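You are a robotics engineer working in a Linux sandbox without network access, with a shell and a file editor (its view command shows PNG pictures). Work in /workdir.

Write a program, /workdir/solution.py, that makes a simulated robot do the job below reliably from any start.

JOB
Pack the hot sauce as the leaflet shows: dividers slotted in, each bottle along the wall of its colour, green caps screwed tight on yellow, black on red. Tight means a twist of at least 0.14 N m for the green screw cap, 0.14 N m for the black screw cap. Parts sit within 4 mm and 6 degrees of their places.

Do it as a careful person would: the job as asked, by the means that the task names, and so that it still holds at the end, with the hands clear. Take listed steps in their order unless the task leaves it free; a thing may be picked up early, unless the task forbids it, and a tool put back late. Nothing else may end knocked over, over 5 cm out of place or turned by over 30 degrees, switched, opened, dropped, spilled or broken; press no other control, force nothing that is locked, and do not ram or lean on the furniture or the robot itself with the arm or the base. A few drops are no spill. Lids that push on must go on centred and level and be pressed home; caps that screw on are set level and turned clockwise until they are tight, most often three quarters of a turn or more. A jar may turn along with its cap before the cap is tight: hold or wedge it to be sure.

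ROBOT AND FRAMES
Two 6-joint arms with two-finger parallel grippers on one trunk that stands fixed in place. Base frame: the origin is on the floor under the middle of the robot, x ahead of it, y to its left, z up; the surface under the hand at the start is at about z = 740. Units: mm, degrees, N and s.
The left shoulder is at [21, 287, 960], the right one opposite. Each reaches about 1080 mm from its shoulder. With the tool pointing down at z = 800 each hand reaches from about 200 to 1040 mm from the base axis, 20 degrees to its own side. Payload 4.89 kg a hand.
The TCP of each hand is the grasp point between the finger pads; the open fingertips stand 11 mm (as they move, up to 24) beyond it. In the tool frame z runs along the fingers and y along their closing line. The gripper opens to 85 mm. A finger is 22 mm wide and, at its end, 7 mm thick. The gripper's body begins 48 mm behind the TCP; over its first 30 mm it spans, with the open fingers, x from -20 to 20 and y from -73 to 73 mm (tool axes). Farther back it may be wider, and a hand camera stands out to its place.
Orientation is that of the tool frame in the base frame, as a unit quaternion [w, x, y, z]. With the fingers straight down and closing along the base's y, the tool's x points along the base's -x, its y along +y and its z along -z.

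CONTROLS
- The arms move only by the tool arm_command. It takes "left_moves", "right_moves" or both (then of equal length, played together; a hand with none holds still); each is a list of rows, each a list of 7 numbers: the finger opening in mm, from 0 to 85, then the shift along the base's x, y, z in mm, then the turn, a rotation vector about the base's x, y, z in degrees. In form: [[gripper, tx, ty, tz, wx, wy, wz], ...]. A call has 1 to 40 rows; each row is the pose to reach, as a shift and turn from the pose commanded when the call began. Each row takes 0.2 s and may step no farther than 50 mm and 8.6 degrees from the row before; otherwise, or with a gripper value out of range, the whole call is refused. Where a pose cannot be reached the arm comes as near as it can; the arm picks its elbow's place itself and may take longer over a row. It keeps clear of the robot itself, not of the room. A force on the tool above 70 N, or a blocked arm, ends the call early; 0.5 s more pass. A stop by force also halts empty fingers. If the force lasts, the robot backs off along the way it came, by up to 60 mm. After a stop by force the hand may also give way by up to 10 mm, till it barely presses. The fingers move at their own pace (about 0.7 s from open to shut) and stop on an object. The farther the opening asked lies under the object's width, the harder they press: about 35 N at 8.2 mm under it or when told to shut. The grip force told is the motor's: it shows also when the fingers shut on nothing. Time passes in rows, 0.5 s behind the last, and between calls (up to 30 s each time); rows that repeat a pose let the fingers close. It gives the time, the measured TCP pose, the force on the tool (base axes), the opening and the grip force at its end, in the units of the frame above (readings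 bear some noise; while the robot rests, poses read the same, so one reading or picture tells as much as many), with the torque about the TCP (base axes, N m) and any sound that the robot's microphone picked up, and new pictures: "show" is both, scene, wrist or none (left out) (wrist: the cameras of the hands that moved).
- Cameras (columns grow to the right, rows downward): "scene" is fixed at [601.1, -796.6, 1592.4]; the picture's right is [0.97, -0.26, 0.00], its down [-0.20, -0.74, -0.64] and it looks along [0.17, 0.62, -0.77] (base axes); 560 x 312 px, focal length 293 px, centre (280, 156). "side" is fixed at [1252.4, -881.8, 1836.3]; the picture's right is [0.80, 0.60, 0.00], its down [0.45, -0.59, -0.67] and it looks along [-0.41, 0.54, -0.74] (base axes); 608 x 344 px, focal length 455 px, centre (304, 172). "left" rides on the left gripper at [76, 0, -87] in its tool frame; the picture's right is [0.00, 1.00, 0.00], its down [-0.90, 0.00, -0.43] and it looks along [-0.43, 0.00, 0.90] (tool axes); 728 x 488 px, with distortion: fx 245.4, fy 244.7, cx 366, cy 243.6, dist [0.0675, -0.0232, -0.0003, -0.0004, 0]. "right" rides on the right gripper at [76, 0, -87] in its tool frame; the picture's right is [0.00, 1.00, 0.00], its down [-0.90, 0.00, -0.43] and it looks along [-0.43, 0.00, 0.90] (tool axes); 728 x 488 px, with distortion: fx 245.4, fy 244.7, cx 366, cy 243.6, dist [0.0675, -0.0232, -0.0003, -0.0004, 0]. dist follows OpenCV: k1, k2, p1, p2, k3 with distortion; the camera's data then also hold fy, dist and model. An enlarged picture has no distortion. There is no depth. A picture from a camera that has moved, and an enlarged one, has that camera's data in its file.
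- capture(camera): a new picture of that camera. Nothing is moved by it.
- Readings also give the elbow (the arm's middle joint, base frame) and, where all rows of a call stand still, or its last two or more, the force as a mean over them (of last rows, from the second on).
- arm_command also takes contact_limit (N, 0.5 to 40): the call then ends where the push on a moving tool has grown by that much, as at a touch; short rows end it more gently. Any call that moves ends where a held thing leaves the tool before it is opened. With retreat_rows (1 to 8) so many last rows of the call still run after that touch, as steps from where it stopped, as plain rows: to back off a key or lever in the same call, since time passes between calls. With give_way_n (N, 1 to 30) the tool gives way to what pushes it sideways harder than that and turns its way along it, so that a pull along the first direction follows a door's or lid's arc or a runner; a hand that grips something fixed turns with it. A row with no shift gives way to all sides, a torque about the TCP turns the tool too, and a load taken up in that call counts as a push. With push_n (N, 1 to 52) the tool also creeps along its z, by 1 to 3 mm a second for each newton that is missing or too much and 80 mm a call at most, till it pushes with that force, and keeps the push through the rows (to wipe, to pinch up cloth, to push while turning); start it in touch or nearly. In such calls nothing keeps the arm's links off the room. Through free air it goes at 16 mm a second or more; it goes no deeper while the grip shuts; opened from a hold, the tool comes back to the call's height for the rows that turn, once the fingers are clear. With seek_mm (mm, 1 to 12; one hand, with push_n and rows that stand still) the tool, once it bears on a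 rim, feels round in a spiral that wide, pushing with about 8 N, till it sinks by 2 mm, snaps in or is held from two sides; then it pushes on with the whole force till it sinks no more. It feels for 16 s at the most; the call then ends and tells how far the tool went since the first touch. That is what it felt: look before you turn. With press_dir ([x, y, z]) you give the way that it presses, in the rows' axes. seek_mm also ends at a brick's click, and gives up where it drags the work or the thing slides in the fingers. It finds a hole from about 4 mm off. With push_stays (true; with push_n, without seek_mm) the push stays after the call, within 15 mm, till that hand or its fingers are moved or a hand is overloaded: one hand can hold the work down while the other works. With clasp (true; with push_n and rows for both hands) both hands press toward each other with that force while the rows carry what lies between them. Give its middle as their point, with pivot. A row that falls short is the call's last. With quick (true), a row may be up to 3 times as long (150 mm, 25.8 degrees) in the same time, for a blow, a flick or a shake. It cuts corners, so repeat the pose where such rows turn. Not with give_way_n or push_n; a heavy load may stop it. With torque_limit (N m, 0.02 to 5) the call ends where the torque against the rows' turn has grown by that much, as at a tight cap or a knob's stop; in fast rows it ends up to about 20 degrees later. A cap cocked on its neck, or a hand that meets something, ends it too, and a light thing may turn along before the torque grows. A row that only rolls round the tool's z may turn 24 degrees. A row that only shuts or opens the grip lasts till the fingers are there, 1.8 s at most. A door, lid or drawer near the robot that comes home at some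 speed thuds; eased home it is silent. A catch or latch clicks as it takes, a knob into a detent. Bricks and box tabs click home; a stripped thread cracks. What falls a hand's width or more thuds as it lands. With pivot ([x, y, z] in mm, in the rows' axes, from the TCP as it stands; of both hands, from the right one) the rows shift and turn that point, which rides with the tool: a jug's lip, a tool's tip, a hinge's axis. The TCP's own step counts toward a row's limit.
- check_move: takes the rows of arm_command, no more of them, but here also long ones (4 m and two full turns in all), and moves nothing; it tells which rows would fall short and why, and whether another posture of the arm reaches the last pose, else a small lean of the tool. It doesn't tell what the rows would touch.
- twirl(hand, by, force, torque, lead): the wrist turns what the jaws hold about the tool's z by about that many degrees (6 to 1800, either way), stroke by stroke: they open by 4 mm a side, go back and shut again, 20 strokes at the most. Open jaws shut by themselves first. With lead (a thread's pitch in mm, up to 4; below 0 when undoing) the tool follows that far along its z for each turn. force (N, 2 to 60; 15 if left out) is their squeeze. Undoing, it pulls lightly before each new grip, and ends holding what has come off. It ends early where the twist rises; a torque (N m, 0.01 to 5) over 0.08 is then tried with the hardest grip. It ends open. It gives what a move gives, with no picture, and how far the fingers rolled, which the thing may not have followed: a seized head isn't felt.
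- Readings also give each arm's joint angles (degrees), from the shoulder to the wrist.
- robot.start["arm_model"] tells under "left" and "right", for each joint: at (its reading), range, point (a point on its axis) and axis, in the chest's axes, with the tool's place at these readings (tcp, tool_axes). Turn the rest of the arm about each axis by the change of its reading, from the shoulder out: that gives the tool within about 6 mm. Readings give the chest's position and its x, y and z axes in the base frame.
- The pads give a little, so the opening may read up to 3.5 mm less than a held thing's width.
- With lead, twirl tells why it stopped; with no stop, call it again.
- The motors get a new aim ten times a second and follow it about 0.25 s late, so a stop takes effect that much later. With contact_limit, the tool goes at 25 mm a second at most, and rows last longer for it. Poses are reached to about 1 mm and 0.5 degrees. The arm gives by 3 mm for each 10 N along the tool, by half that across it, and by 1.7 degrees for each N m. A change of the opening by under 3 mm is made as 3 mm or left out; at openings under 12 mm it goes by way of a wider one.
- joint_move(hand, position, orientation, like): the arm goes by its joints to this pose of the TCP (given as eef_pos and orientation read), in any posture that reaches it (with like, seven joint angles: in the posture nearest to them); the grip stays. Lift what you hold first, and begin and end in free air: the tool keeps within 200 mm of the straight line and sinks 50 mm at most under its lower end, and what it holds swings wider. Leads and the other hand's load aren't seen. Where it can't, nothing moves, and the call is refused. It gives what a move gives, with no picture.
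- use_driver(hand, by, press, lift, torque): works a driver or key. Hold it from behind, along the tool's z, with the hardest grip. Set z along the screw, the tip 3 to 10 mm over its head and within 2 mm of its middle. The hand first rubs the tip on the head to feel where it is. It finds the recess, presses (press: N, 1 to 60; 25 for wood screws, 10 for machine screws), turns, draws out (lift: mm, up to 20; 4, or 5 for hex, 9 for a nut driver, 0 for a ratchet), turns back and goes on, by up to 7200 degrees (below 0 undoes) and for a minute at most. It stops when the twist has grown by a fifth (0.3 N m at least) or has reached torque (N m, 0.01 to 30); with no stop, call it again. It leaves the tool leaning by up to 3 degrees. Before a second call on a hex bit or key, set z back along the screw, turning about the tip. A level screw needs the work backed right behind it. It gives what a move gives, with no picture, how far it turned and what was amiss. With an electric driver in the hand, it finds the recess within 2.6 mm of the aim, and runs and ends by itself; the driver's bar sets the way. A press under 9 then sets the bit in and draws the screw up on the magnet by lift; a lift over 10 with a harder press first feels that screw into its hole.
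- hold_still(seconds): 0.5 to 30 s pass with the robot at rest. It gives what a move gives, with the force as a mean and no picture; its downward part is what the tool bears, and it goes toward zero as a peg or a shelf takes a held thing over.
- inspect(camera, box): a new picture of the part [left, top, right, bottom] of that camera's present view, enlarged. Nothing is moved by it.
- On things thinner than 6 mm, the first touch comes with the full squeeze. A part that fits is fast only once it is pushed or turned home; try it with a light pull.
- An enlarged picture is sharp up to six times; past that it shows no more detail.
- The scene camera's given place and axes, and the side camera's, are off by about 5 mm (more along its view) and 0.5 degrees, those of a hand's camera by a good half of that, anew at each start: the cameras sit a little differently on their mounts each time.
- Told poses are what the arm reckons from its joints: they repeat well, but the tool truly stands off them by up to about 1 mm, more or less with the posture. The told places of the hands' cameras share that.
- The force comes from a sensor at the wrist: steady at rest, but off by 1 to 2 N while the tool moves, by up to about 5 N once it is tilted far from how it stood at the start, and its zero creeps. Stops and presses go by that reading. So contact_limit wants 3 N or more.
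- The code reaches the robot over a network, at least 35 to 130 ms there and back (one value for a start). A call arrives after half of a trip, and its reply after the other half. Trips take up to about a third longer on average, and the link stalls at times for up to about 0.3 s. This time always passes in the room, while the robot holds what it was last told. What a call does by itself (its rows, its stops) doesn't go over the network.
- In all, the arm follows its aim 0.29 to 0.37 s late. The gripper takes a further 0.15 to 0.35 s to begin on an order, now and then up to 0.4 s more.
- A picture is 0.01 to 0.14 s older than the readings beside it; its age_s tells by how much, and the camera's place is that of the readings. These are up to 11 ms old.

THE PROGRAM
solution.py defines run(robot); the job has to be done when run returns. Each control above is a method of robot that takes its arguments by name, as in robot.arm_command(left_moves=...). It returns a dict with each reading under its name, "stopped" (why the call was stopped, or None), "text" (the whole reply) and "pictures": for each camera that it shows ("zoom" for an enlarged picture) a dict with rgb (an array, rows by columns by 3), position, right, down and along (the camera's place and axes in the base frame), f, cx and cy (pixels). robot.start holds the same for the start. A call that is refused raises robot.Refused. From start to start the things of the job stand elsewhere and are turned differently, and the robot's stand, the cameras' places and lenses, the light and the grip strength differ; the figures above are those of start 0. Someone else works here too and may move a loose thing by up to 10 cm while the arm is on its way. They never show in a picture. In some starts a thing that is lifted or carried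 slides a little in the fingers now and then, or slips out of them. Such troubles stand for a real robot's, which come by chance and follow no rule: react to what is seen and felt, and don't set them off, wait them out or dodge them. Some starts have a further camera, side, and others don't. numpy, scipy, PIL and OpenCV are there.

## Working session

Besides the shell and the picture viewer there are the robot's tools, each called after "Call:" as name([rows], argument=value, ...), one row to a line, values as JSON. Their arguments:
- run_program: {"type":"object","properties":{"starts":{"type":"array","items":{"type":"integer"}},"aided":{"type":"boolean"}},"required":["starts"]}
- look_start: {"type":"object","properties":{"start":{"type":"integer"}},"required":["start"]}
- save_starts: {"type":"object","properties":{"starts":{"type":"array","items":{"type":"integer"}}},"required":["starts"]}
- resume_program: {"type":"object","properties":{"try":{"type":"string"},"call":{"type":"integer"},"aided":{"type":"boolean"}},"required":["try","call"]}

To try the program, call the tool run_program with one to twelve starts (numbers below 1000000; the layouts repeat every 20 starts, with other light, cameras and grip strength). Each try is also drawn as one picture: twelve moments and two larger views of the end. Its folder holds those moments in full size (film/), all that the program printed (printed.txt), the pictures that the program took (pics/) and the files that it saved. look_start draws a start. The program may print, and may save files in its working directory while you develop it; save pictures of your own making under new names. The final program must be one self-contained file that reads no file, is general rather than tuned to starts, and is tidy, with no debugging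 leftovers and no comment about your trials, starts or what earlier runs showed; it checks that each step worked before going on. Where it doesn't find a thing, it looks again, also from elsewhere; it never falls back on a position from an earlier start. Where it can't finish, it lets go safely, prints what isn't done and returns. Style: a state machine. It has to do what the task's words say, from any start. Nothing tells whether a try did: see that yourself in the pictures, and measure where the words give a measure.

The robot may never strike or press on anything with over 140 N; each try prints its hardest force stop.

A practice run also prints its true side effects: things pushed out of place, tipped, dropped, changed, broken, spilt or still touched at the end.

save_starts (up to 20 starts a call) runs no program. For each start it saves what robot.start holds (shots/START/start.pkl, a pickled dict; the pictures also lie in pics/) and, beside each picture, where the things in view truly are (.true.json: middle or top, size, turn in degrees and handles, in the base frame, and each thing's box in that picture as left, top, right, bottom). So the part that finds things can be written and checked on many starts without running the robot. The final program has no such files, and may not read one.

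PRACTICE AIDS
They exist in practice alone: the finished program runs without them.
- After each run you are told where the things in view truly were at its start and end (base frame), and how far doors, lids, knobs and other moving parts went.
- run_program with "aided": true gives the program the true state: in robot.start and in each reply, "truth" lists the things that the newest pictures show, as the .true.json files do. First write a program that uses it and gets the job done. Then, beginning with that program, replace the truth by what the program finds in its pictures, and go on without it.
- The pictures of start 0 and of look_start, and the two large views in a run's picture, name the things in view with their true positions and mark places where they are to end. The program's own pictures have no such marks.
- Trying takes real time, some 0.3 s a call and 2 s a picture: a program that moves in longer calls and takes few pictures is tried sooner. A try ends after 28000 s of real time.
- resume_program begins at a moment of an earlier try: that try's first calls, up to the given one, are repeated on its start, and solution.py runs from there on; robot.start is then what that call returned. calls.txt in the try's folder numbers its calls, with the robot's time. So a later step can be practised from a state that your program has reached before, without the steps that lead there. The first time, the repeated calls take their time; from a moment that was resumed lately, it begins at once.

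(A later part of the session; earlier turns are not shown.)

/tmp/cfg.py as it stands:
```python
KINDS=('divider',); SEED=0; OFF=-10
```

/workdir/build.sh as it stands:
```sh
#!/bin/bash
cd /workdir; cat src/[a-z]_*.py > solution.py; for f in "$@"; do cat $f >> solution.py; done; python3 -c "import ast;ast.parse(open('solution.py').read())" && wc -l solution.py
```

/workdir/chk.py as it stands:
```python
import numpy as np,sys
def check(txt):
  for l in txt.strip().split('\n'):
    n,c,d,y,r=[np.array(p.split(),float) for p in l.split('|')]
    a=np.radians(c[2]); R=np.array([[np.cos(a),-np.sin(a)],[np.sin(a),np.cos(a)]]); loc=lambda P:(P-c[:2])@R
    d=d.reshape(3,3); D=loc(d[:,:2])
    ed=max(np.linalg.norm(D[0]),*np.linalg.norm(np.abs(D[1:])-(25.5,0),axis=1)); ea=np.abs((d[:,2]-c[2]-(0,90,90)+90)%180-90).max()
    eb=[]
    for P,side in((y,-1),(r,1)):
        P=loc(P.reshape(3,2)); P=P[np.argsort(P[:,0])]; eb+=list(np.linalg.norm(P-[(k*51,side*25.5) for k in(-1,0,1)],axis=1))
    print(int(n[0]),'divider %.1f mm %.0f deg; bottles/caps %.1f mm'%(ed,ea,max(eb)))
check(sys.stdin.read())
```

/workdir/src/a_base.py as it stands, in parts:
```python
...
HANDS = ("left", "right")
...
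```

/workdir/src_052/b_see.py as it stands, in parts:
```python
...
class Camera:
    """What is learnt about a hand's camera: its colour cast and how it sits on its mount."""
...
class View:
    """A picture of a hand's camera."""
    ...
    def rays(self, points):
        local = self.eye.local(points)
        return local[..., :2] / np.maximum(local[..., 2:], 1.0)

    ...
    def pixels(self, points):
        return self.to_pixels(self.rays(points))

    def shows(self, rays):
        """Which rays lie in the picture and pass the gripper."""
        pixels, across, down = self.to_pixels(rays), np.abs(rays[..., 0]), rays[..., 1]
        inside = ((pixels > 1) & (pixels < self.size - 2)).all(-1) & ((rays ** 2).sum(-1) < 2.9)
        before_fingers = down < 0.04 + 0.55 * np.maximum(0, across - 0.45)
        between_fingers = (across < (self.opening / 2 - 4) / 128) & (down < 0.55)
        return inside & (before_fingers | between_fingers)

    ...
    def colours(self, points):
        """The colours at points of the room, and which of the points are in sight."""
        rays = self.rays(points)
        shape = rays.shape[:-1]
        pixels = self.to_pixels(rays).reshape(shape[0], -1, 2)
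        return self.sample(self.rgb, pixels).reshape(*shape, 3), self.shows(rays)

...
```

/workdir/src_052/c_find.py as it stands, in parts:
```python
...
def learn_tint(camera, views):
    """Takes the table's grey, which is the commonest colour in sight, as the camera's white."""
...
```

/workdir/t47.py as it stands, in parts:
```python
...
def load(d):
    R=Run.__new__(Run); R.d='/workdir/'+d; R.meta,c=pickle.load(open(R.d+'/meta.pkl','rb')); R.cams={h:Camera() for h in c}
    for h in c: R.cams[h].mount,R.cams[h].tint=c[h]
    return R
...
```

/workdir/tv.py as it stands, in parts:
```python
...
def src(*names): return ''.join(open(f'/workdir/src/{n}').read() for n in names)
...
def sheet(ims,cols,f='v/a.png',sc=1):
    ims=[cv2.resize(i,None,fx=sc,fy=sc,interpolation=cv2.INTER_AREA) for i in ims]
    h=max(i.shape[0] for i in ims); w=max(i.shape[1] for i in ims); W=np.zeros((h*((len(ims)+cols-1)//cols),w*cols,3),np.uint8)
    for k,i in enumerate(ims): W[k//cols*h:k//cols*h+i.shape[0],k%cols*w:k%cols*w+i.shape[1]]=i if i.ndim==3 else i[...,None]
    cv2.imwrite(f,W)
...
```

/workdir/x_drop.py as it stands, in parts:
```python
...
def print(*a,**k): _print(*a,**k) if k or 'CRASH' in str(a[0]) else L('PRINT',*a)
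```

View /workdir/runs/054_start111/film.png

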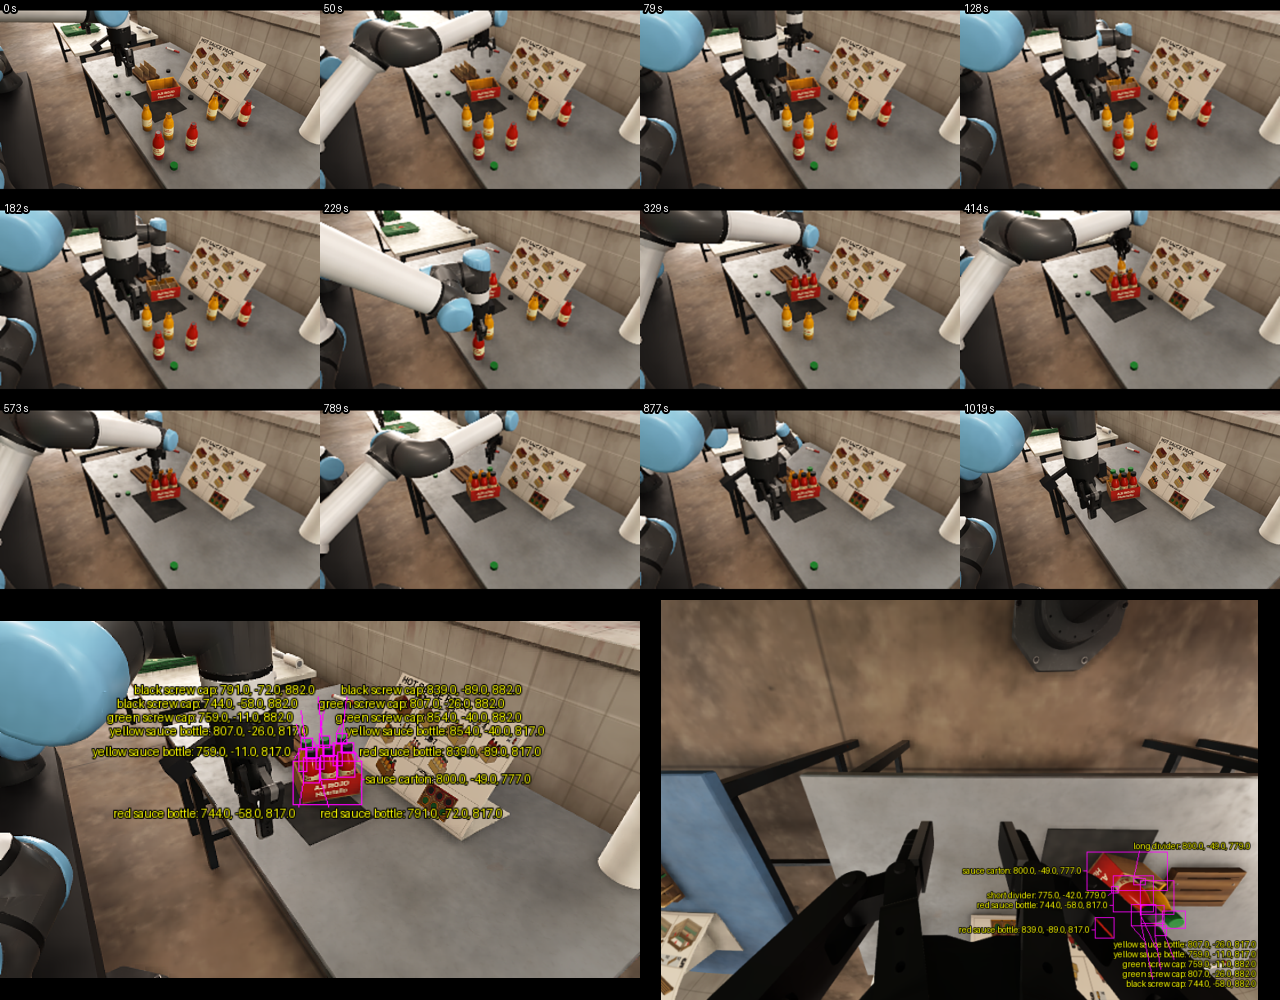

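Call:
run_program(starts=[114,115,116,117,118,119,120,121,122,123], aided=false)

```text
start 114: the program ran to its end; ended at 734 s after 376 calls; force stops 0; side effects: none; picture: runs/055_start114/film.png
truly, at the start (base frame, mm): sauce carton middle [697.0, 62.0, 777.0], turned 110.0 degrees; long divider middle [757.0, 350.0, 776.0], turned -90.0 degrees; short divider middle [715.0, 350.0, 776.0], turned -90.0 degrees; short divider middle [673.0, 350.0, 776.0], turned -90.0 degrees; yellow sauce bottle middle [774.0, -309.0, 810.0], turned -12.0 degrees; yellow sauce bottle middle [603.0, -247.0, 810.0], turned 34.0 degrees; yellow sauce bottle middle [565.0, -162.0, 810.0], turned -34.0 degrees; red sauce bottle middle [534.0, -453.0, 810.0], turned -178.0 degrees; red sauce bottle middle [647.0, -345.0, 810.0], turned -55.0 degrees; red sauce bottle middle [870.0, -391.0, 810.0], turned 20.0 degrees; green screw cap middle [451.0, -2.0, 748.0], turned 142.0 degrees; green screw cap middle [633.0, -476.0, 748.0], turned -21.0 degrees; green screw cap middle [567.0, 257.0, 748.0], turned -1.0 degrees; black screw cap middle [476.0, 459.0, 748.0], turned -147.0 degrees; black screw cap middle [726.0, -127.0, 748.0], turned 72.0 degrees; black screw cap middle [573.0, 342.0, 748.0], turned -155.0 degrees
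truly, at the end (base frame, mm): sauce carton middle [699.0, 58.0, 777.0], turned 110.0 degrees; long divider middle [700.0, 58.0, 779.0], turned 110.0 degrees; short divider middle [709.0, 34.0, 779.0], turned -160.0 degrees; short divider middle [691.0, 81.0, 779.0], turned -160.0 degrees; yellow sauce bottle middle [741.0, 20.0, 817.0], turned -14.0 degrees; yellow sauce bottle middle [725.0, 65.0, 817.0], turned 47.0 degrees; yellow sauce bottle middle [707.0, 113.0, 817.0], turned -28.0 degrees; red sauce bottle middle [693.0, 2.0, 817.0], turned -164.0 degrees; red sauce bottle middle [659.0, 96.0, 817.0], turned -51.0 degrees; red sauce bottle middle [676.0, 48.0, 817.0], turned 17.0 degrees; green screw cap middle [725.0, 65.0, 882.0], turned 135.0 degrees; green screw cap middle [707.0, 113.0, 882.0], turned -1.0 degrees; green screw cap middle [741.0, 20.0, 882.0], turned -53.0 degrees; black screw cap middle [676.0, 48.0, 882.0], turned 132.0 degrees; black screw cap middle [659.0, 96.0, 882.0], turned 47.0 degrees; black screw cap middle [693.0, 2.0, 882.0], turned 154.0 degrees
The hot sauce is packed.

start 115: the program ran to its end; ended at 848 s after 432 calls; force stops 0; side effects: none; picture: runs/055_start115/film.png
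truly, at the start (base frame, mm): sauce carton middle [600.0, 10.0, 777.0], turned 158.0 degrees; long divider middle [707.0, 350.0, 776.0], turned -90.0 degrees; short divider middle [665.0, 350.0, 776.0], turned -90.0 degrees; short divider middle [623.0, 350.0, 776.0], turned -90.0 degrees; yellow sauce bottle middle [703.0, -182.0, 810.0], turned -178.0 degrees; yellow sauce bottle middle [616.0, -180.0, 810.0], turned 150.0 degrees; yellow sauce bottle middle [749.0, -83.0, 810.0], turned 34.0 degrees; red sauce bottle middle [477.0, -139.0, 810.0], turned 173.0 degrees; red sauce bottle middle [400.0, -65.0, 810.0], turned -88.0 degrees; red sauce bottle middle [667.0, -305.0, 810.0], turned 167.0 degrees; green screw cap middle [600.0, 204.0, 748.0], turned -72.0 degrees; green screw cap middle [566.0, -393.0, 748.0], turned -111.0 degrees; green screw cap middle [427.0, 186.0, 748.0], turned 25.0 degrees; black screw cap middle [754.0, 189.0, 748.0], turned 143.0 degrees; black screw cap middle [528.0, -226.0, 748.0], turned 103.0 degrees; black screw cap middle [429.0, 73.0, 748.0], turned -56.0 degrees
truly, at the end (base frame, mm): sauce carton middle [603.0, 9.0, 777.0], turned 157.0 degrees; long divider middle [604.0, 9.0, 779.0], turned 157.0 degrees; short divider middle [580.0, 19.0, 779.0], turned 67.0 degrees; short divider middle [627.0, -1.0, 779.0], turned 67.0 degrees; yellow sauce bottle middle [660.0, 12.0, 817.0], turned 168.0 degrees; yellow sauce bottle middle [614.0, 34.0, 817.0], turned 140.0 degrees; yellow sauce bottle middle [568.0, 52.0, 817.0], turned 29.0 degrees; red sauce bottle middle [640.0, -33.0, 817.0], turned 158.0 degrees; red sauce bottle middle [594.0, -14.0, 817.0], turned -135.0 degrees; red sauce bottle middle [548.0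, 5.0, 817.0], turned 167.0 degrees; green screw cap middle [660.0, 12.0, 882.0], turned -81.0 degrees; green screw cap middle [568.0, 52.0, 882.0], turned -98.0 degrees; green screw cap middle [614.0, 34.0, 882.0], turned -14.0 degrees; black screw cap middle [548.0, 5.0, 882.0], turned 100.0 degrees; black screw cap middle [594.0, -14.0, 882.0], turned 83.0 degrees; black screw cap middle [640.0, -33.0, 882.0], turned -86.0 degrees
Trouble: the part slipped out of the fingers
The hot sauce is packed.

start 116: the program ran to its end; ended at 811 s after 413 calls; force stops 0; side effects: none; picture: runs/055_start116/film.png
truly, at the start (base frame, mm): sauce carton middle [661.0, 12.0, 776.0], turned -168.0 degrees; long divider middle [657.0, 250.0, 776.0], turned -90.0 degrees; short divider middle [615.0, 250.0, 776.0], turned -90.0 degrees; short divider middle [573.0, 250.0, 776.0], turned -90.0 degrees; yellow sauce bottle middle [649.0, -366.0, 810.0], turned -110.0 degrees; yellow sauce bottle middle [382.0, -418.0, 810.0], turned -112.0 degrees; yellow sauce bottle middle [690.0, -246.0, 810.0], turned -96.0 degrees; red sauce bottle middle [379.0, -59.0, 810.0], turned -99.0 degrees; red sauce bottle middle [456.0, -235.0, 810.0], turned 70.0 degrees; red sauce bottle middle [609.0, -497.0, 810.0], turned 150.0 degrees; green screw cap middle [372.0, 106.0, 748.0], turned 149.0 degrees; green screw cap middle [423.0, -340.0, 748.0], turned 87.0 degrees; green screw cap middle [328.0, 6.0, 748.0], turned 128.0 degrees; black screw cap middle [498.0, 142.0, 748.0], turned 129.0 degrees; black screw cap middle [544.0, -244.0, 748.0], turned 81.0 degrees; black screw cap middle [654.0, 126.0, 748.0], turned 174.0 degrees
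truly, at the end (base frame, mm): sauce carton middle [670.0, 16.0, 776.0], turned -170.0 degrees; long divider middle [670.0, 16.0, 778.0], turned 10.0 degrees; short divider middle [645.0, 11.0, 779.0], turned -80.0 degrees; short divider middle [695.0, 20.0, 777.0], turned -80.0 degrees; yellow sauce bottle middle [668.0, 42.0, 816.0], turned -89.0 degrees; yellow sauce bottle middle [618.0, 33.0, 817.0], turned -71.0 degrees; yellow sauce bottle middle [717.0, 48.0, 815.0], turned -76.0 degrees; red sauce bottle middle [724.0, 0.0, 815.0], turned -109.0 degrees; red sauce bottle middle [676.0, -8.0, 816.0], turned 73.0 degrees; red sauce bottle middle [626.0, -17.0, 817.0], turned 170.0 degrees; green screw cap middle [718.0, 48.0, 880.0], turned 133.0 degrees; green screw cap middle [619.0, 33.0, 882.0], turned 108.0 degrees; green screw cap middle [670.0, 42.0, 881.0], turned 119.0 degrees; black screw cap middle [726.0, 0.0, 880.0], turned 100.0 degrees; black screw cap middle [677.0, -8.0, 881.0], turned 75.0 degrees; black screw cap middle [628.0, -16.0, 882.0], turned -159.0 degrees
Trouble: the black cap is not where it was
The hot sauce is packed.

start 117: the program ran to its end; ended at 822 s after 408 calls; force stops 0; side effects: none; picture: runs/055_start117/film.png
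truly, at the start (base frame, mm): sauce carton middle [731.0, -30.0, 777.0], turned 116.0 degrees; long divider middle [807.0, 250.0, 776.0], turned -90.0 degrees; short divider middle [765.0, 250.0, 776.0], turned -90.0 degrees; short divider middle [723.0, 250.0, 776.0], turned -90.0 degrees; yellow sauce bottle middle [720.0, -238.0, 810.0], turned 60.0 degrees; yellow sauce bottle middle [510.0, -531.0, 810.0], turned 60.0 degrees; yellow sauce bottle middle [507.0, -29.0, 810.0], turned -100.0 degrees; red sauce bottle middle [662.0, -309.0, 810.0], turned 175.0 degrees; red sauce bottle middle [526.0, -302.0, 810.0], turned -108.0 degrees; red sauce bottle middle [602.0, -445.0, 810.0], turned 174.0 degrees; green screw cap middle [577.0, 154.0, 748.0], turned -1.0 degrees; green screw cap middle [552.0, -205.0, 748.0], turned -140.0 degrees; green screw cap middle [596.0, 250.0, 748.0], turned -3.0 degrees; black screw cap middle [525.0, 356.0, 748.0], turned -16.0 degrees; black screw cap middle [875.0, -488.0, 748.0], turned -108.0 degrees; black screw cap middle [510.0, 145.0, 748.0], turned 5.0 degrees
truly, at the end (base frame, mm): sauce carton middle [733.0, -31.0, 777.0], turned 115.0 degrees; long divider middle [733.0, -32.0, 779.0], turned -65.0 degrees; short divider middle [723.0, -9.0, 779.0], turned 25.0 degrees; short divider middle [745.0, -55.0, 779.0], turned 25.0 degrees; yellow sauce bottle middle [736.0, 24.0, 817.0], turned 75.0 degrees; yellow sauce bottle middle [757.0, -22.0, 817.0], turned 100.0 degrees; yellow sauce bottle middle [776.0, -67.0, 817.0], turned -150.0 degrees; red sauce bottle middle [690.0, 3.0, 817.0], turned 171.0 degrees; red sauce bottle middle [712.0, -42.0, 817.0], turned -95.0 degrees; red sauce bottle middle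 [730.0, -88.0, 817.0], turned 172.0 degrees; green screw cap middle [776.0, -67.0, 882.0], turned -73.0 degrees; green screw cap middle [736.0, 24.0, 882.0], turned -148.0 degrees; green screw cap middle [757.0, -22.0, 882.0], turned -49.0 degrees; black screw cap middle [712.0, -42.0, 882.0], turned -80.0 degrees; black screw cap middle [690.0, 3.0, 882.0], turned -112.0 degrees; black screw cap middle [730.0, -88.0, 882.0], turned -41.0 degrees
Trouble: the green cap is not where it was
The hot sauce is packed.

start 118: the program ran to its end; ended at 862 s after 429 calls; force stops 0; side effects: none; picture: runs/055_start118/film.png
truly, at the start (base frame, mm): sauce carton middle [630.0, -23.0, 777.0], turned 56.0 degrees; long divider middle [707.0, 300.0, 776.0], turned -90.0 degrees; short divider middle [665.0, 300.0, 776.0], turned -90.0 degrees; short divider middle [623.0, 300.0, 776.0], turned -90.0 degrees; yellow sauce bottle middle [625.0, -208.0, 810.0], turned -93.0 degrees; yellow sauce bottle middle [433.0, -88.0, 810.0], turned -157.0 degrees; yellow sauce bottle middle [565.0, -329.0, 810.0], turned 8.0 degrees; red sauce bottle middle [537.0, -207.0, 810.0], turned 66.0 degrees; red sauce bottle middle [421.0, 36.0, 810.0], turned -124.0 degrees; red sauce bottle middle [649.0, -446.0, 810.0], turned -11.0 degrees; green screw cap middle [436.0, 131.0, 748.0], turned -84.0 degrees; green screw cap middle [744.0, -262.0, 748.0], turned 89.0 degrees; green screw cap middle [574.0, 202.0, 748.0], turned -69.0 degrees; black screw cap middle [501.0, 213.0, 748.0], turned 121.0 degrees; black screw cap middle [408.0, -260.0, 748.0], turned 92.0 degrees; black screw cap middle [693.0, 164.0, 748.0], turned 37.0 degrees
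truly, at the end (base frame, mm): sauce carton middle [632.0, -24.0, 777.0], turned 55.0 degrees; long divider middle [632.0, -24.0, 779.0], turned -125.0 degrees; short divider middle [646.0, -3.0, 779.0], turned 146.0 degrees; short divider middle [617.0, -45.0, 779.0], turned 145.0 degrees; yellow sauce bottle middle [682.0, 2.0, 817.0], turned -94.0 degrees; yellow sauce bottle middle [652.0, -40.0, 817.0], turned -179.0 degrees; yellow sauce bottle middle [623.0, -78.0, 817.0], turned 10.0 degrees; red sauce bottle middle [640.0, 31.0, 817.0], turned 56.0 degrees; red sauce bottle middle [612.0, -11.0, 817.0], turned -145.0 degrees; red sauce bottle middle [581.0, -49.0, 817.0], turned 31.0 degrees; green screw cap middle [682.0, 2.0, 882.0], turned -119.0 degrees; green screw cap middle [652.0, -40.0, 882.0], turned 82.0 degrees; green screw cap middle [623.0, -78.0, 882.0], turned -152.0 degrees; black screw cap middle [612.0, -11.0, 882.0], turned 83.0 degrees; black screw cap middle [640.0, 31.0, 882.0], turned 85.0 degrees; black screw cap middle [581.0, -49.0, 882.0], turned 30.0 degrees
Trouble: the part slipped out of the fingers
The hot sauce is packed.

start 119: the program ran to its end; ended at 741 s after 389 calls; force stops 0; side effects: none; picture: runs/055_start119/film.png
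truly, at the start (base frame, mm): sauce carton middle [607.0, 10.0, 777.0], turned 100.0 degrees; long divider middle [757.0, 300.0, 776.0], turned -90.0 degrees; short divider middle [715.0, 300.0, 776.0], turned -90.0 degrees; short divider middle [673.0, 300.0, 776.0], turned -90.0 degrees; yellow sauce bottle middle [750.0, -263.0, 810.0], turned 35.0 degrees; yellow sauce bottle middle [472.0, -302.0, 810.0], turned 90.0 degrees; yellow sauce bottle middle [754.0, -186.0, 810.0], turned 167.0 degrees; red sauce bottle middle [800.0, -49.0, 810.0], turned 6.0 degrees; red sauce bottle middle [530.0, -468.0, 810.0], turned -43.0 degrees; red sauce bottle middle [616.0, -183.0, 810.0], turned -6.0 degrees; green screw cap middle [831.0, 339.0, 748.0], turned 54.0 degrees; green screw cap middle [675.0, -254.0, 748.0], turned 136.0 degrees; green screw cap middle [530.0, 223.0, 748.0], turned 72.0 degrees; black screw cap middle [586.0, 266.0, 748.0], turned -125.0 degrees; black screw cap middle [764.0, -119.0, 748.0], turned -46.0 degrees; black screw cap middle [509.0, 362.0, 748.0], turned 2.0 degrees
truly, at the end (base frame, mm): sauce carton middle [609.0, 7.0, 777.0], turned 99.0 degrees; long divider middle [610.0, 7.0, 779.0], turned 99.0 degrees; short divider middle [605.0, 32.0, 779.0], turned -171.0 degrees; short divider middle [614.0, -19.0, 779.0], turned -171.0 degrees; yellow sauce bottle middle [637.0, 9.0, 817.0], turned 38.0 degrees; yellow sauce bottle middle [641.0, -38.0, 817.0], turned 90.0 degrees; yellow sauce bottle middle [627.0, 60.0, 817.0], turned 160.0 degrees; red sauce bottle middle [586.0, 4.0, 817.0], turned 2.0 degrees; red sauce bottle middle [592.0, -46.0, 817.0], turned -29.0 degrees; red sauce bottle middle [577.0, 53.0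, 817.0], turned -15.0 degrees; green screw cap middle [637.0, 9.0, 882.0], turned -2.0 degrees; green screw cap middle [627.0, 60.0, 882.0], turned 139.0 degrees; green screw cap middle [641.0, -38.0, 882.0], turned 24.0 degrees; black screw cap middle [592.0, -46.0, 882.0], turned 173.0 degrees; black screw cap middle [577.0, 53.0, 882.0], turned -59.0 degrees; black screw cap middle [586.0, 4.0, 882.0], turned -63.0 degrees
The hot sauce is packed.

start 120: the program ran to its end; ended at 768 s after 377 calls; force stops 0; side effects: none; picture: runs/055_start120/film.png
truly, at the start (base frame, mm): sauce carton middle [729.0, -67.0, 777.0], turned -143.0 degrees; long divider middle [857.0, 250.0, 776.0], turned -90.0 degrees; short divider middle [815.0, 250.0, 776.0], turned -90.0 degrees; short divider middle [773.0, 250.0, 776.0], turned -90.0 degrees; yellow sauce bottle middle [604.0, -472.0, 810.0], turned -11.0 degrees; yellow sauce bottle middle [681.0, -263.0, 810.0], turned 41.0 degrees; yellow sauce bottle middle [568.0, -271.0, 810.0], turned -158.0 degrees; red sauce bottle middle [875.0, -340.0, 810.0], turned -100.0 degrees; red sauce bottle middle [887.0, -50.0, 810.0], turned -71.0 degrees; red sauce bottle middle [858.0, -467.0, 810.0], turned -93.0 degrees; green screw cap middle [616.0, 167.0, 748.0], turned -174.0 degrees; green screw cap middle [523.0, -184.0, 748.0], turned -161.0 degrees; green screw cap middle [674.0, 270.0, 748.0], turned 42.0 degrees; black screw cap middle [787.0, 125.0, 748.0], turned -169.0 degrees; black screw cap middle [812.0, -567.0, 748.0], turned 11.0 degrees; black screw cap middle [616.0, 98.0, 748.0], turned -119.0 degrees
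truly, at the end (base frame, mm): sauce carton middle [732.0, -65.0, 777.0], turned -144.0 degrees; long divider middle [733.0, -65.0, 779.0], turned 36.0 degrees; short divider middle [753.0, -50.0, 779.0], turned -54.0 degrees; short divider middle [712.0, -81.0, 779.0], turned -53.0 degrees; yellow sauce bottle middle [677.0, -73.0, 817.0], turned -3.0 degrees; yellow sauce bottle middle [758.0, -17.0, 817.0], turned 45.0 degrees; yellow sauce bottle middle [718.0, -43.0, 817.0], turned -168.0 degrees; red sauce bottle middle [789.0, -57.0, 817.0], turned -101.0 degrees; red sauce bottle middle [708.0, -115.0, 817.0], turned -102.0 degrees; red sauce bottle middle [747.0, -85.0, 817.0], turned -83.0 degrees; green screw cap middle [677.0, -73.0, 882.0], turned 130.0 degrees; green screw cap middle [758.0, -17.0, 882.0], turned 179.0 degrees; green screw cap middle [718.0, -43.0, 882.0], turned -28.0 degrees; black screw cap middle [747.0, -85.0, 882.0], turned -147.0 degrees; black screw cap middle [789.0, -57.0, 882.0], turned 10.0 degrees; black screw cap middle [708.0, -115.0, 882.0], turned -167.0 degrees
The hot sauce is packed.

start 121: the program ran to its end; ended at 1381 s after 753 calls; force stops 0; side effects: none; picture: runs/055_start121/film.png
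truly, at the start (base frame, mm): sauce carton middle [680.0, -54.0, 777.0], turned -98.0 degrees; long divider middle [757.0, 300.0, 776.0], turned -90.0 degrees; short divider middle [715.0, 300.0, 776.0], turned -90.0 degrees; short divider middle [673.0, 300.0, 776.0], turned -90.0 degrees; yellow sauce bottle middle [761.0, -420.0, 810.0], turned -45.0 degrees; yellow sauce bottle middle [451.0, -190.0, 810.0], turned -172.0 degrees; yellow sauce bottle middle [789.0, -203.0, 810.0], turned 4.0 degrees; red sauce bottle middle [893.0, -288.0, 810.0], turned -126.0 degrees; red sauce bottle middle [534.0, -230.0, 810.0], turned 50.0 degrees; red sauce bottle middle [789.0, -308.0, 810.0], turned 128.0 degrees; green screw cap middle [454.0, 51.0, 748.0], turned -88.0 degrees; green screw cap middle [681.0, -507.0, 748.0], turned 58.0 degrees; green screw cap middle [513.0, 153.0, 748.0], turned 160.0 degrees; black screw cap middle [604.0, 271.0, 748.0], turned -107.0 degrees; black screw cap middle [699.0, -221.0, 748.0], turned -90.0 degrees; black screw cap middle [548.0, 267.0, 748.0], turned -96.0 degrees
truly, at the end (base frame, mm): sauce carton middle [680.0, -53.0, 777.0], turned -98.0 degrees; long divider middle [680.0, -52.0, 779.0], turned 82.0 degrees; short divider middle [683.0, -28.0, 779.0], turned 172.0 degrees; short divider middle [677.0, -77.0, 779.0], turned 172.0 degrees; yellow sauce bottle middle [648.0, -100.0, 817.0], turned -8.0 degrees; yellow sauce bottle middle [654.0, -49.0, 817.0], turned -165.0 degrees; yellow sauce bottle middle [662.0, 2.0, 817.0], turned 26.0 degrees; red sauce bottle middle [698.0, -104.0, 817.0], turned -123.0 degrees; red sauce bottle middle [713.0, -8.0, 817.0], turned 61.0 degrees; red sauce bottle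 middle [705.0, -56.0, 817.0], turned 150.0 degrees; green screw cap middle [454.0, 51.0, 748.0], turned -88.0 degrees; green screw cap middle [681.0, -507.0, 748.0], turned 58.0 degrees; green screw cap middle [513.0, 153.0, 748.0], turned 160.0 degrees; black screw cap middle [681.0, 286.0, 773.0], turned -76.0 degrees; black screw cap middle [713.0, -8.0, 882.0], turned -135.0 degrees; black screw cap middle [698.0, -104.0, 882.0], turned -156.0 degrees
Trouble: the part slipped out of the fingers
Trouble: the part slipped out of the fingers
Trouble: no black cap is within reach
Trouble: no black cap is within reach
Trouble: no black cap is within reach
Trouble: no black cap is within reach
Trouble: no black cap is within reach
Trouble: no black cap is within reach
Trouble: no black cap is within reach
Trouble: no black cap is within reach
Trouble: no black cap is within reach
Trouble: no black cap is within reach
Trouble: no black cap is within reach
Trouble: no black cap is within reach
Trouble: the black cap is not where it was
Not done: black cap, green cap, green cap, green cap (the black cap is not where it was).

start 122: the program ran to its end; ended at 750 s after 375 calls; force stops 0; side effects: none; picture: runs/055_start122/film.png
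truly, at the start (base frame, mm): sauce carton middle [663.0, 5.0, 777.0], turned -106.0 degrees; long divider middle [807.0, 300.0, 776.0], turned -90.0 degrees; short divider middle [765.0, 300.0, 776.0], turned -90.0 degrees; short divider middle [723.0, 300.0, 776.0], turned -90.0 degrees; yellow sauce bottle middle [740.0, -266.0, 810.0], turned -159.0 degrees; yellow sauce bottle middle [532.0, -225.0, 810.0], turned -152.0 degrees; yellow sauce bottle middle [803.0, -508.0, 810.0], turned -30.0 degrees; red sauce bottle middle [829.0, -240.0, 810.0], turned -111.0 degrees; red sauce bottle middle [836.0, -125.0, 810.0], turned 41.0 degrees; red sauce bottle middle [573.0, -354.0, 810.0], turned 159.0 degrees; green screw cap middle [632.0, 368.0, 748.0], turned 55.0 degrees; green screw cap middle [660.0, -227.0, 748.0], turned 109.0 degrees; green screw cap middle [863.0, 138.0, 748.0], turned -180.0 degrees; black screw cap middle [590.0, 253.0, 748.0], turned -4.0 degrees; black screw cap middle [526.0, -127.0, 748.0], turned -135.0 degrees; black screw cap middle [587.0, 180.0, 748.0], turned 112.0 degrees
truly, at the end (base frame, mm): sauce carton middle [665.0, 7.0, 777.0], turned -106.0 degrees; long divider middle [665.0, 7.0, 779.0], turned 73.0 degrees; short divider middle [673.0, 31.0, 779.0], turned 164.0 degrees; short divider middle [659.0, -18.0, 779.0], turned 163.0 degrees; yellow sauce bottle middle [640.0, 16.0, 817.0], turned -151.0 degrees; yellow sauce bottle middle [657.0, 61.0, 817.0], turned -153.0 degrees; yellow sauce bottle middle [625.0, -33.0, 817.0], turned -8.0 degrees; red sauce bottle middle [689.0, 0.0, 817.0], turned -109.0 degrees; red sauce bottle middle [703.0, 47.0, 817.0], turned 13.0 degrees; red sauce bottle middle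 [674.0, -47.0, 817.0], turned 167.0 degrees; green screw cap middle [640.0, 16.0, 882.0], turned -15.0 degrees; green screw cap middle [657.0, 61.0, 882.0], turned 94.0 degrees; green screw cap middle [625.0, -33.0, 882.0], turned 136.0 degrees; black screw cap middle [689.0, 0.0, 882.0], turned -67.0 degrees; black screw cap middle [703.0, 47.0, 882.0], turned 178.0 degrees; black screw cap middle [674.0, -47.0, 882.0], turned 69.0 degrees
The hot sauce is packed.

start 123: the program ran to its end; ended at 719 s after 383 calls; force stops 0; side effects: none; picture: runs/055_start123/film.png
truly, at the start (base frame, mm): sauce carton middle [722.0, 25.0, 777.0], turned 87.0 degrees; long divider middle [807.0, 250.0, 776.0], turned -90.0 degrees; short divider middle [765.0, 250.0, 776.0], turned -90.0 degrees; short divider middle [723.0, 250.0, 776.0], turned -90.0 degrees; yellow sauce bottle middle [608.0, -221.0, 810.0], turned 57.0 degrees; yellow sauce bottle middle [773.0, -403.0, 810.0], turned -55.0 degrees; yellow sauce bottle middle [851.0, -73.0, 810.0], turned 108.0 degrees; red sauce bottle middle [686.0, -492.0, 810.0], turned 27.0 degrees; red sauce bottle middle [519.0, -97.0, 810.0], turned 24.0 degrees; red sauce bottle middle [769.0, -262.0, 810.0], turned 63.0 degrees; green screw cap middle [641.0, 213.0, 748.0], turned 118.0 degrees; green screw cap middle [500.0, -344.0, 748.0], turned 93.0 degrees; green screw cap middle [565.0, 167.0, 748.0], turned 148.0 degrees; black screw cap middle [844.0, 50.0, 748.0], turned -109.0 degrees; black screw cap middle [546.0, 35.0, 748.0], turned -122.0 degrees; black screw cap middle [590.0, 315.0, 748.0], turned 170.0 degrees
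truly, at the end (base frame, mm): sauce carton middle [722.0, 21.0, 777.0], turned 87.0 degrees; long divider middle [722.0, 21.0, 779.0], turned -93.0 degrees; short divider middle [724.0, 46.0, 779.0], turned -3.0 degrees; short divider middle [720.0, -4.0, 779.0], turned -4.0 degrees; yellow sauce bottle middle [748.0, 18.0, 817.0], turned 71.0 degrees; yellow sauce bottle middle [743.0, -30.0, 817.0], turned -43.0 degrees; yellow sauce bottle middle [749.0, 69.0, 817.0], turned 111.0 degrees; red sauce bottle middle [692.0, -27.0, 817.0], turned 52.0 degrees; red sauce bottle middle [701.0, 72.0, 817.0], turned 30.0 degrees; red sauce bottle middle [698.0, 22.0, 817.0], turned 66.0 degrees; green screw cap middle [743.0, -30.0, 882.0], turned 53.0 degrees; green screw cap middle [749.0, 69.0, 882.0], turned 103.0 degrees; green screw cap middle [748.0, 18.0, 882.0], turned 119.0 degrees; black screw cap middle [692.0, -27.0, 882.0], turned 6.0 degrees; black screw cap middle [701.0, 72.0, 882.0], turned -128.0 degrees; black screw cap middle [698.0, 22.0, 882.0], turned 114.0 degrees
The hot sauce is packed.
```

```bash
cd /workdir; python3 chk.py <<'EOF'
114|699 58 110|700 58 110 709 34 -160 691 81 -160|741 20 725 65 707 113|693 2 659 96 676 48
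115|603 9 157|604 9 157 580 19 67 627 -1 67|660 12 614 34 568 52|640 -33 594 -14 548 5
116|670 16 -170|670 16 10 645 11 -80 695 20 -80|668 42 618 33 717 48|724 0 676 -8 626 -17
117|733 -31 115|733 -32 -65 723 -9 25 745 -55 25|736 24 757 -22 776 -67|690 3 712 -42 730 -88
118|632 -24 55|632 -24 -125 646 -3 146 617 -45 145|682 2 652 -40 623 -78|640 31 612 -11 581 -49
119|609 7 99|610 7 99 605 32 -171 614 -19 -171|637 9 641 -38 627 60|586 4 592 -46 577 53
120|732 -65 -144|733 -65 36 753 -50 -54 712 -81 -53|677 -73 758 -17 718 -43|789 -57 708 -115 747 -85
122|665 7 -106|665 7 73 673 31 164 659 -18 163|640 16 657 61 625 -33|689 0 703 47 674 -47
123|722 21 87|722 21 -93 724 46 -3 720 -4 -4|748 18 743 -30 749 69|692 -27 701 72 698 22
EOF
ls runs/055_start121/pics/*.png | sed -n '60,100p' | xargs -n1 basename | tr '\n' ' '; grep -n "capture" runs/055_start121/calls.txt | sed -n '18,50p' | awk '{printf $1" "}'; cat x_drop.py; cat xd.sh
```

```text
114 divider 1.3 mm 0 deg; bottles/caps 2.7 mm
115 divider 1.0 mm 0 deg; bottles/caps 2.0 mm
116 divider 0.6 mm 0 deg; bottles/caps 2.8 mm
117 divider 1.5 mm 0 deg; bottles/caps 2.5 mm
118 divider 0.6 mm 1 deg; bottles/caps 2.5 mm
119 divider 1.3 mm 0 deg; bottles/caps 3.4 mm
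120 divider 1.2 mm 1 deg; bottles/caps 2.6 mm
122 divider 1.1 mm 1 deg; bottles/caps 3.2 mm
123 divider 0.8 mm 1 deg; bottles/caps 2.5 mm
218_zoom.png 224_zoom.png 227_zoom.png 233_zoom.png 234_zoom.png 240_zoom.png 243_zoom.png 250_zoom.png 251_zoom.png 256_zoom.png 259_zoom.png 266_zoom.png 267_zoom.png 272_zoom.png 275_zoom.png 282_zoom.png 283_zoom.png 288_zoom.png 291_zoom.png 299_zoom.png 300_zoom.png 318_zoom.png 319_zoom.png 323_zoom.png 333_left.png 335_left.png 337_left.png 339_left.png 343_right.png 345_right.png 347_right.png 350_right.png 352_right.png 353_zoom.png 355_right.png 356_zoom.png 359_left.png 360_zoom.png 363_right.png 364_zoom.png 367_right.png 105:105 107:107 109:109 111:111 121:121 122:122 144:144 292:292 294:294 296:296 298:298 302:302 304:304 306:306 308:308 310:310 313:313 317:317 321:321 324:324 360:360 362:362 364:364 366:366 369:369 371:371 373:373 375:375 377:377 381:381 385:385 388:388 393:393 
# ---- DEV: lets go of parts in mid-carry, to practise the recovery
RNG=None; DROPPED={}
_send=Arm.send
def send(self,rows,**o):
    global RNG
    j=JOB; t=j.transfer
    if self.loaded and t.seat and t.thing.kind in KINDS and not o and LAST['state'] in('insert','set_on') and DROPPED.get(sum(s.filled for s in j.seats)) is None and len(rows)>3:
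        RNG=RNG or np.random.default_rng(int(j.arms[0].finder.raw.astype(int).sum())+SEED)
        P=[self.aim.place+np.array(r[:3]) for r in rows]
        ok=[k for k,p in enumerate(P) if k>1 and (np.abs(j.carton.local(p))[:2]>CARTON[:2]/2+abs(OFF)).any()==(OFF>0)]
        DROPPED[sum(s.filled for s in j.seats)]=1
        if ok:
            k=RNG.choice(ok); w=t.grip.width+8
            mv=[[0.0 if i<k-2 else w,*map(float,r)] for i,r in enumerate(rows[:k+2])]
            self.reading=self.robot.arm_command(**{f'{self.name}_moves':mv}); self.aim=self.pose; self.grip=w; self.loaded=False
            self.robot.hold_still(seconds=1); j.troubles=0
            T=self.robot.capture(camera='scene').get('truth') or []
            T=[x for x in T if t.thing.kind in x['name'] and t.thing.sort in x['name'] and not any(apart(x['centre'],q.pose.place)<8 for q in j.things+j.packed() if q.kind==t.thing.kind)]
            L('DROP',t.thing,'at',P[k].round(),'->',[(x['centre'],x['tilt']) for x in T])
            raise Trouble('dev drop')
    return _send(self,rows,**o)
Arm.send=send
_choose=Job.choose
def choose(j):
    s=[s for s in j.seats if not s.filled]
    if s and ['divider','bottle','cap'].index(s[0].kind)>max(['divider','bottle','cap'].index(k) for k in KINDS): return j.finish
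    if j.troubles>4: return j.give_up
    return _choose(j)
Job.choose=choose
_print=print
def print(*a,**k): _print(*a,**k) if k or 'CRASH' in str(a[0]) else L('PRINT',*a)
#!/bin/bash
# xd.sh "'bottle'" seed off
cd /workdir; echo "KINDS=($1,); SEED=${2:-0}; OFF=${3:-45}" > /tmp/cfg.py; ./build.sh dev_tail.py x_drop.py /tmp/cfg.py
```

View /workdir/runs/055_start121/film.png

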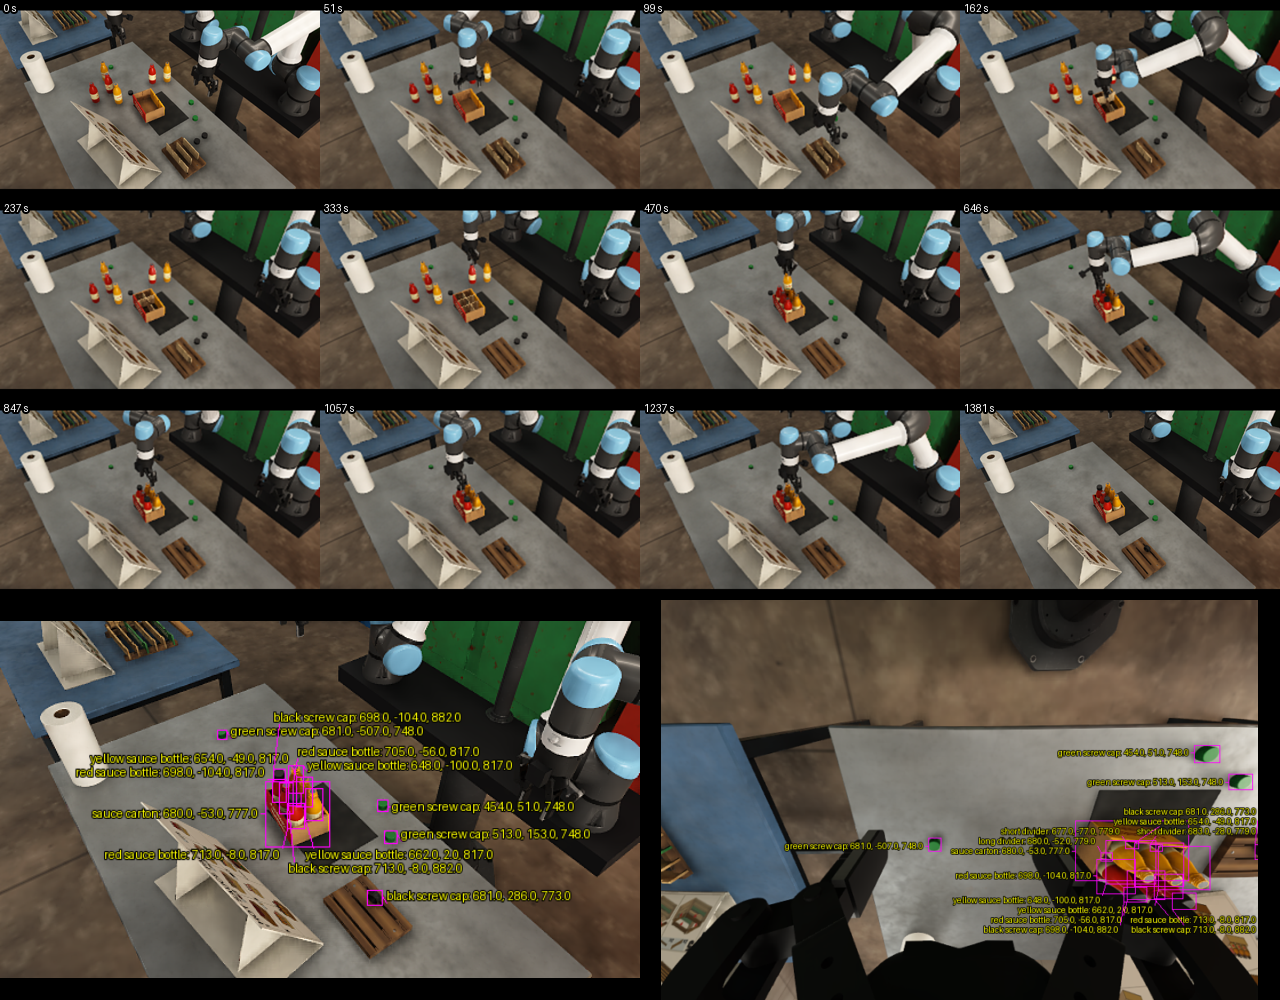

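```bash
cd /workdir; sed -n '354,361p' runs/055_start121/calls.txt; cat > t68.py <<'EOF'
from tv import *
exec(src('d_move.py','e_job.py'))
def plain(d):
    F=sorted([f for f in glob.glob(f'runs/{d}/pics/*.png') if '/000_' not in f and 'zoom' not in f],key=lambda f:int(os.path.basename(f).split('_')[0]))
    cams={h:Camera() for h in HANDS}; V={}
    for f in F:
        p=json.load(open(f[:-4]+'.json')); p['rgb']=cv2.imread(f)[:,:,::-1].copy(); n,h=os.path.basename(f)[:-4].split('_'); V[int(n)]=View(p,cams[h],85)
    first=list(V.values())[2:10]
    for h in HANDS: learn_tint(cams[h],[v for v in first if v.camera is cams[h]])
    return V
if __name__=='__main__':
    V=plain('055_start121'); print(list(V)[:45])
    ks=[k for k in V if k>=333][:8]; P=np.array([681,286,773.]); ims=[]
    for k in ks:
        v=V[k]
        if v.shows(v.rays(P)):
            c=v.pixels(P).astype(int); im=cv2.copyMakeBorder(np.ascontiguousarray(v.raw[:,:,::-1]),80,80,80,80,0); ims.append(cv2.resize(im[c[1]+20:c[1]+140,c[0]+20:c[0]+140],None,fx=2,fy=2)); print(k,v.colours(P[None])[0].round(2),v.colours((P+(22,30,-15))[None])[0].round(2))
    sheet(ims[:6],6)
EOF
python3 t68.py
```

```text
354 675.5 s inspect
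355 675.6 s inspect
356 676.9 s arm_command
357 678.5 s arm_command
358 683.2 s arm_command
359 684.8 s arm_command
360 684.9 s capture
361 687.0 s arm_command
[1, 2, 8, 10, 13, 15, 19, 21, 24, 26, 64, 88, 109, 119, 121, 123, 125, 129, 131, 133, 135, 147, 148, 173, 333, 335, 337, 339, 343, 345, 347, 350, 352, 355, 359, 363, 367, 405, 407, 409, 411, 414, 416, 418, 420]
333 [[0.4  0.38 0.38]] [[0.79 0.54 0.36]]
337 [[0.33 0.31 0.31]] [[0.83 0.57 0.35]]
339 [[0.38 0.36 0.36]] [[0.79 0.53 0.33]]
343 [[0.26 0.25 0.24]] [[0.63 0.5  0.41]]
345 [[0.24 0.23 0.22]] [[0.78 0.62 0.54]]
347 [[0.28 0.27 0.26]] [[0.87 0.62 0.41]]
```

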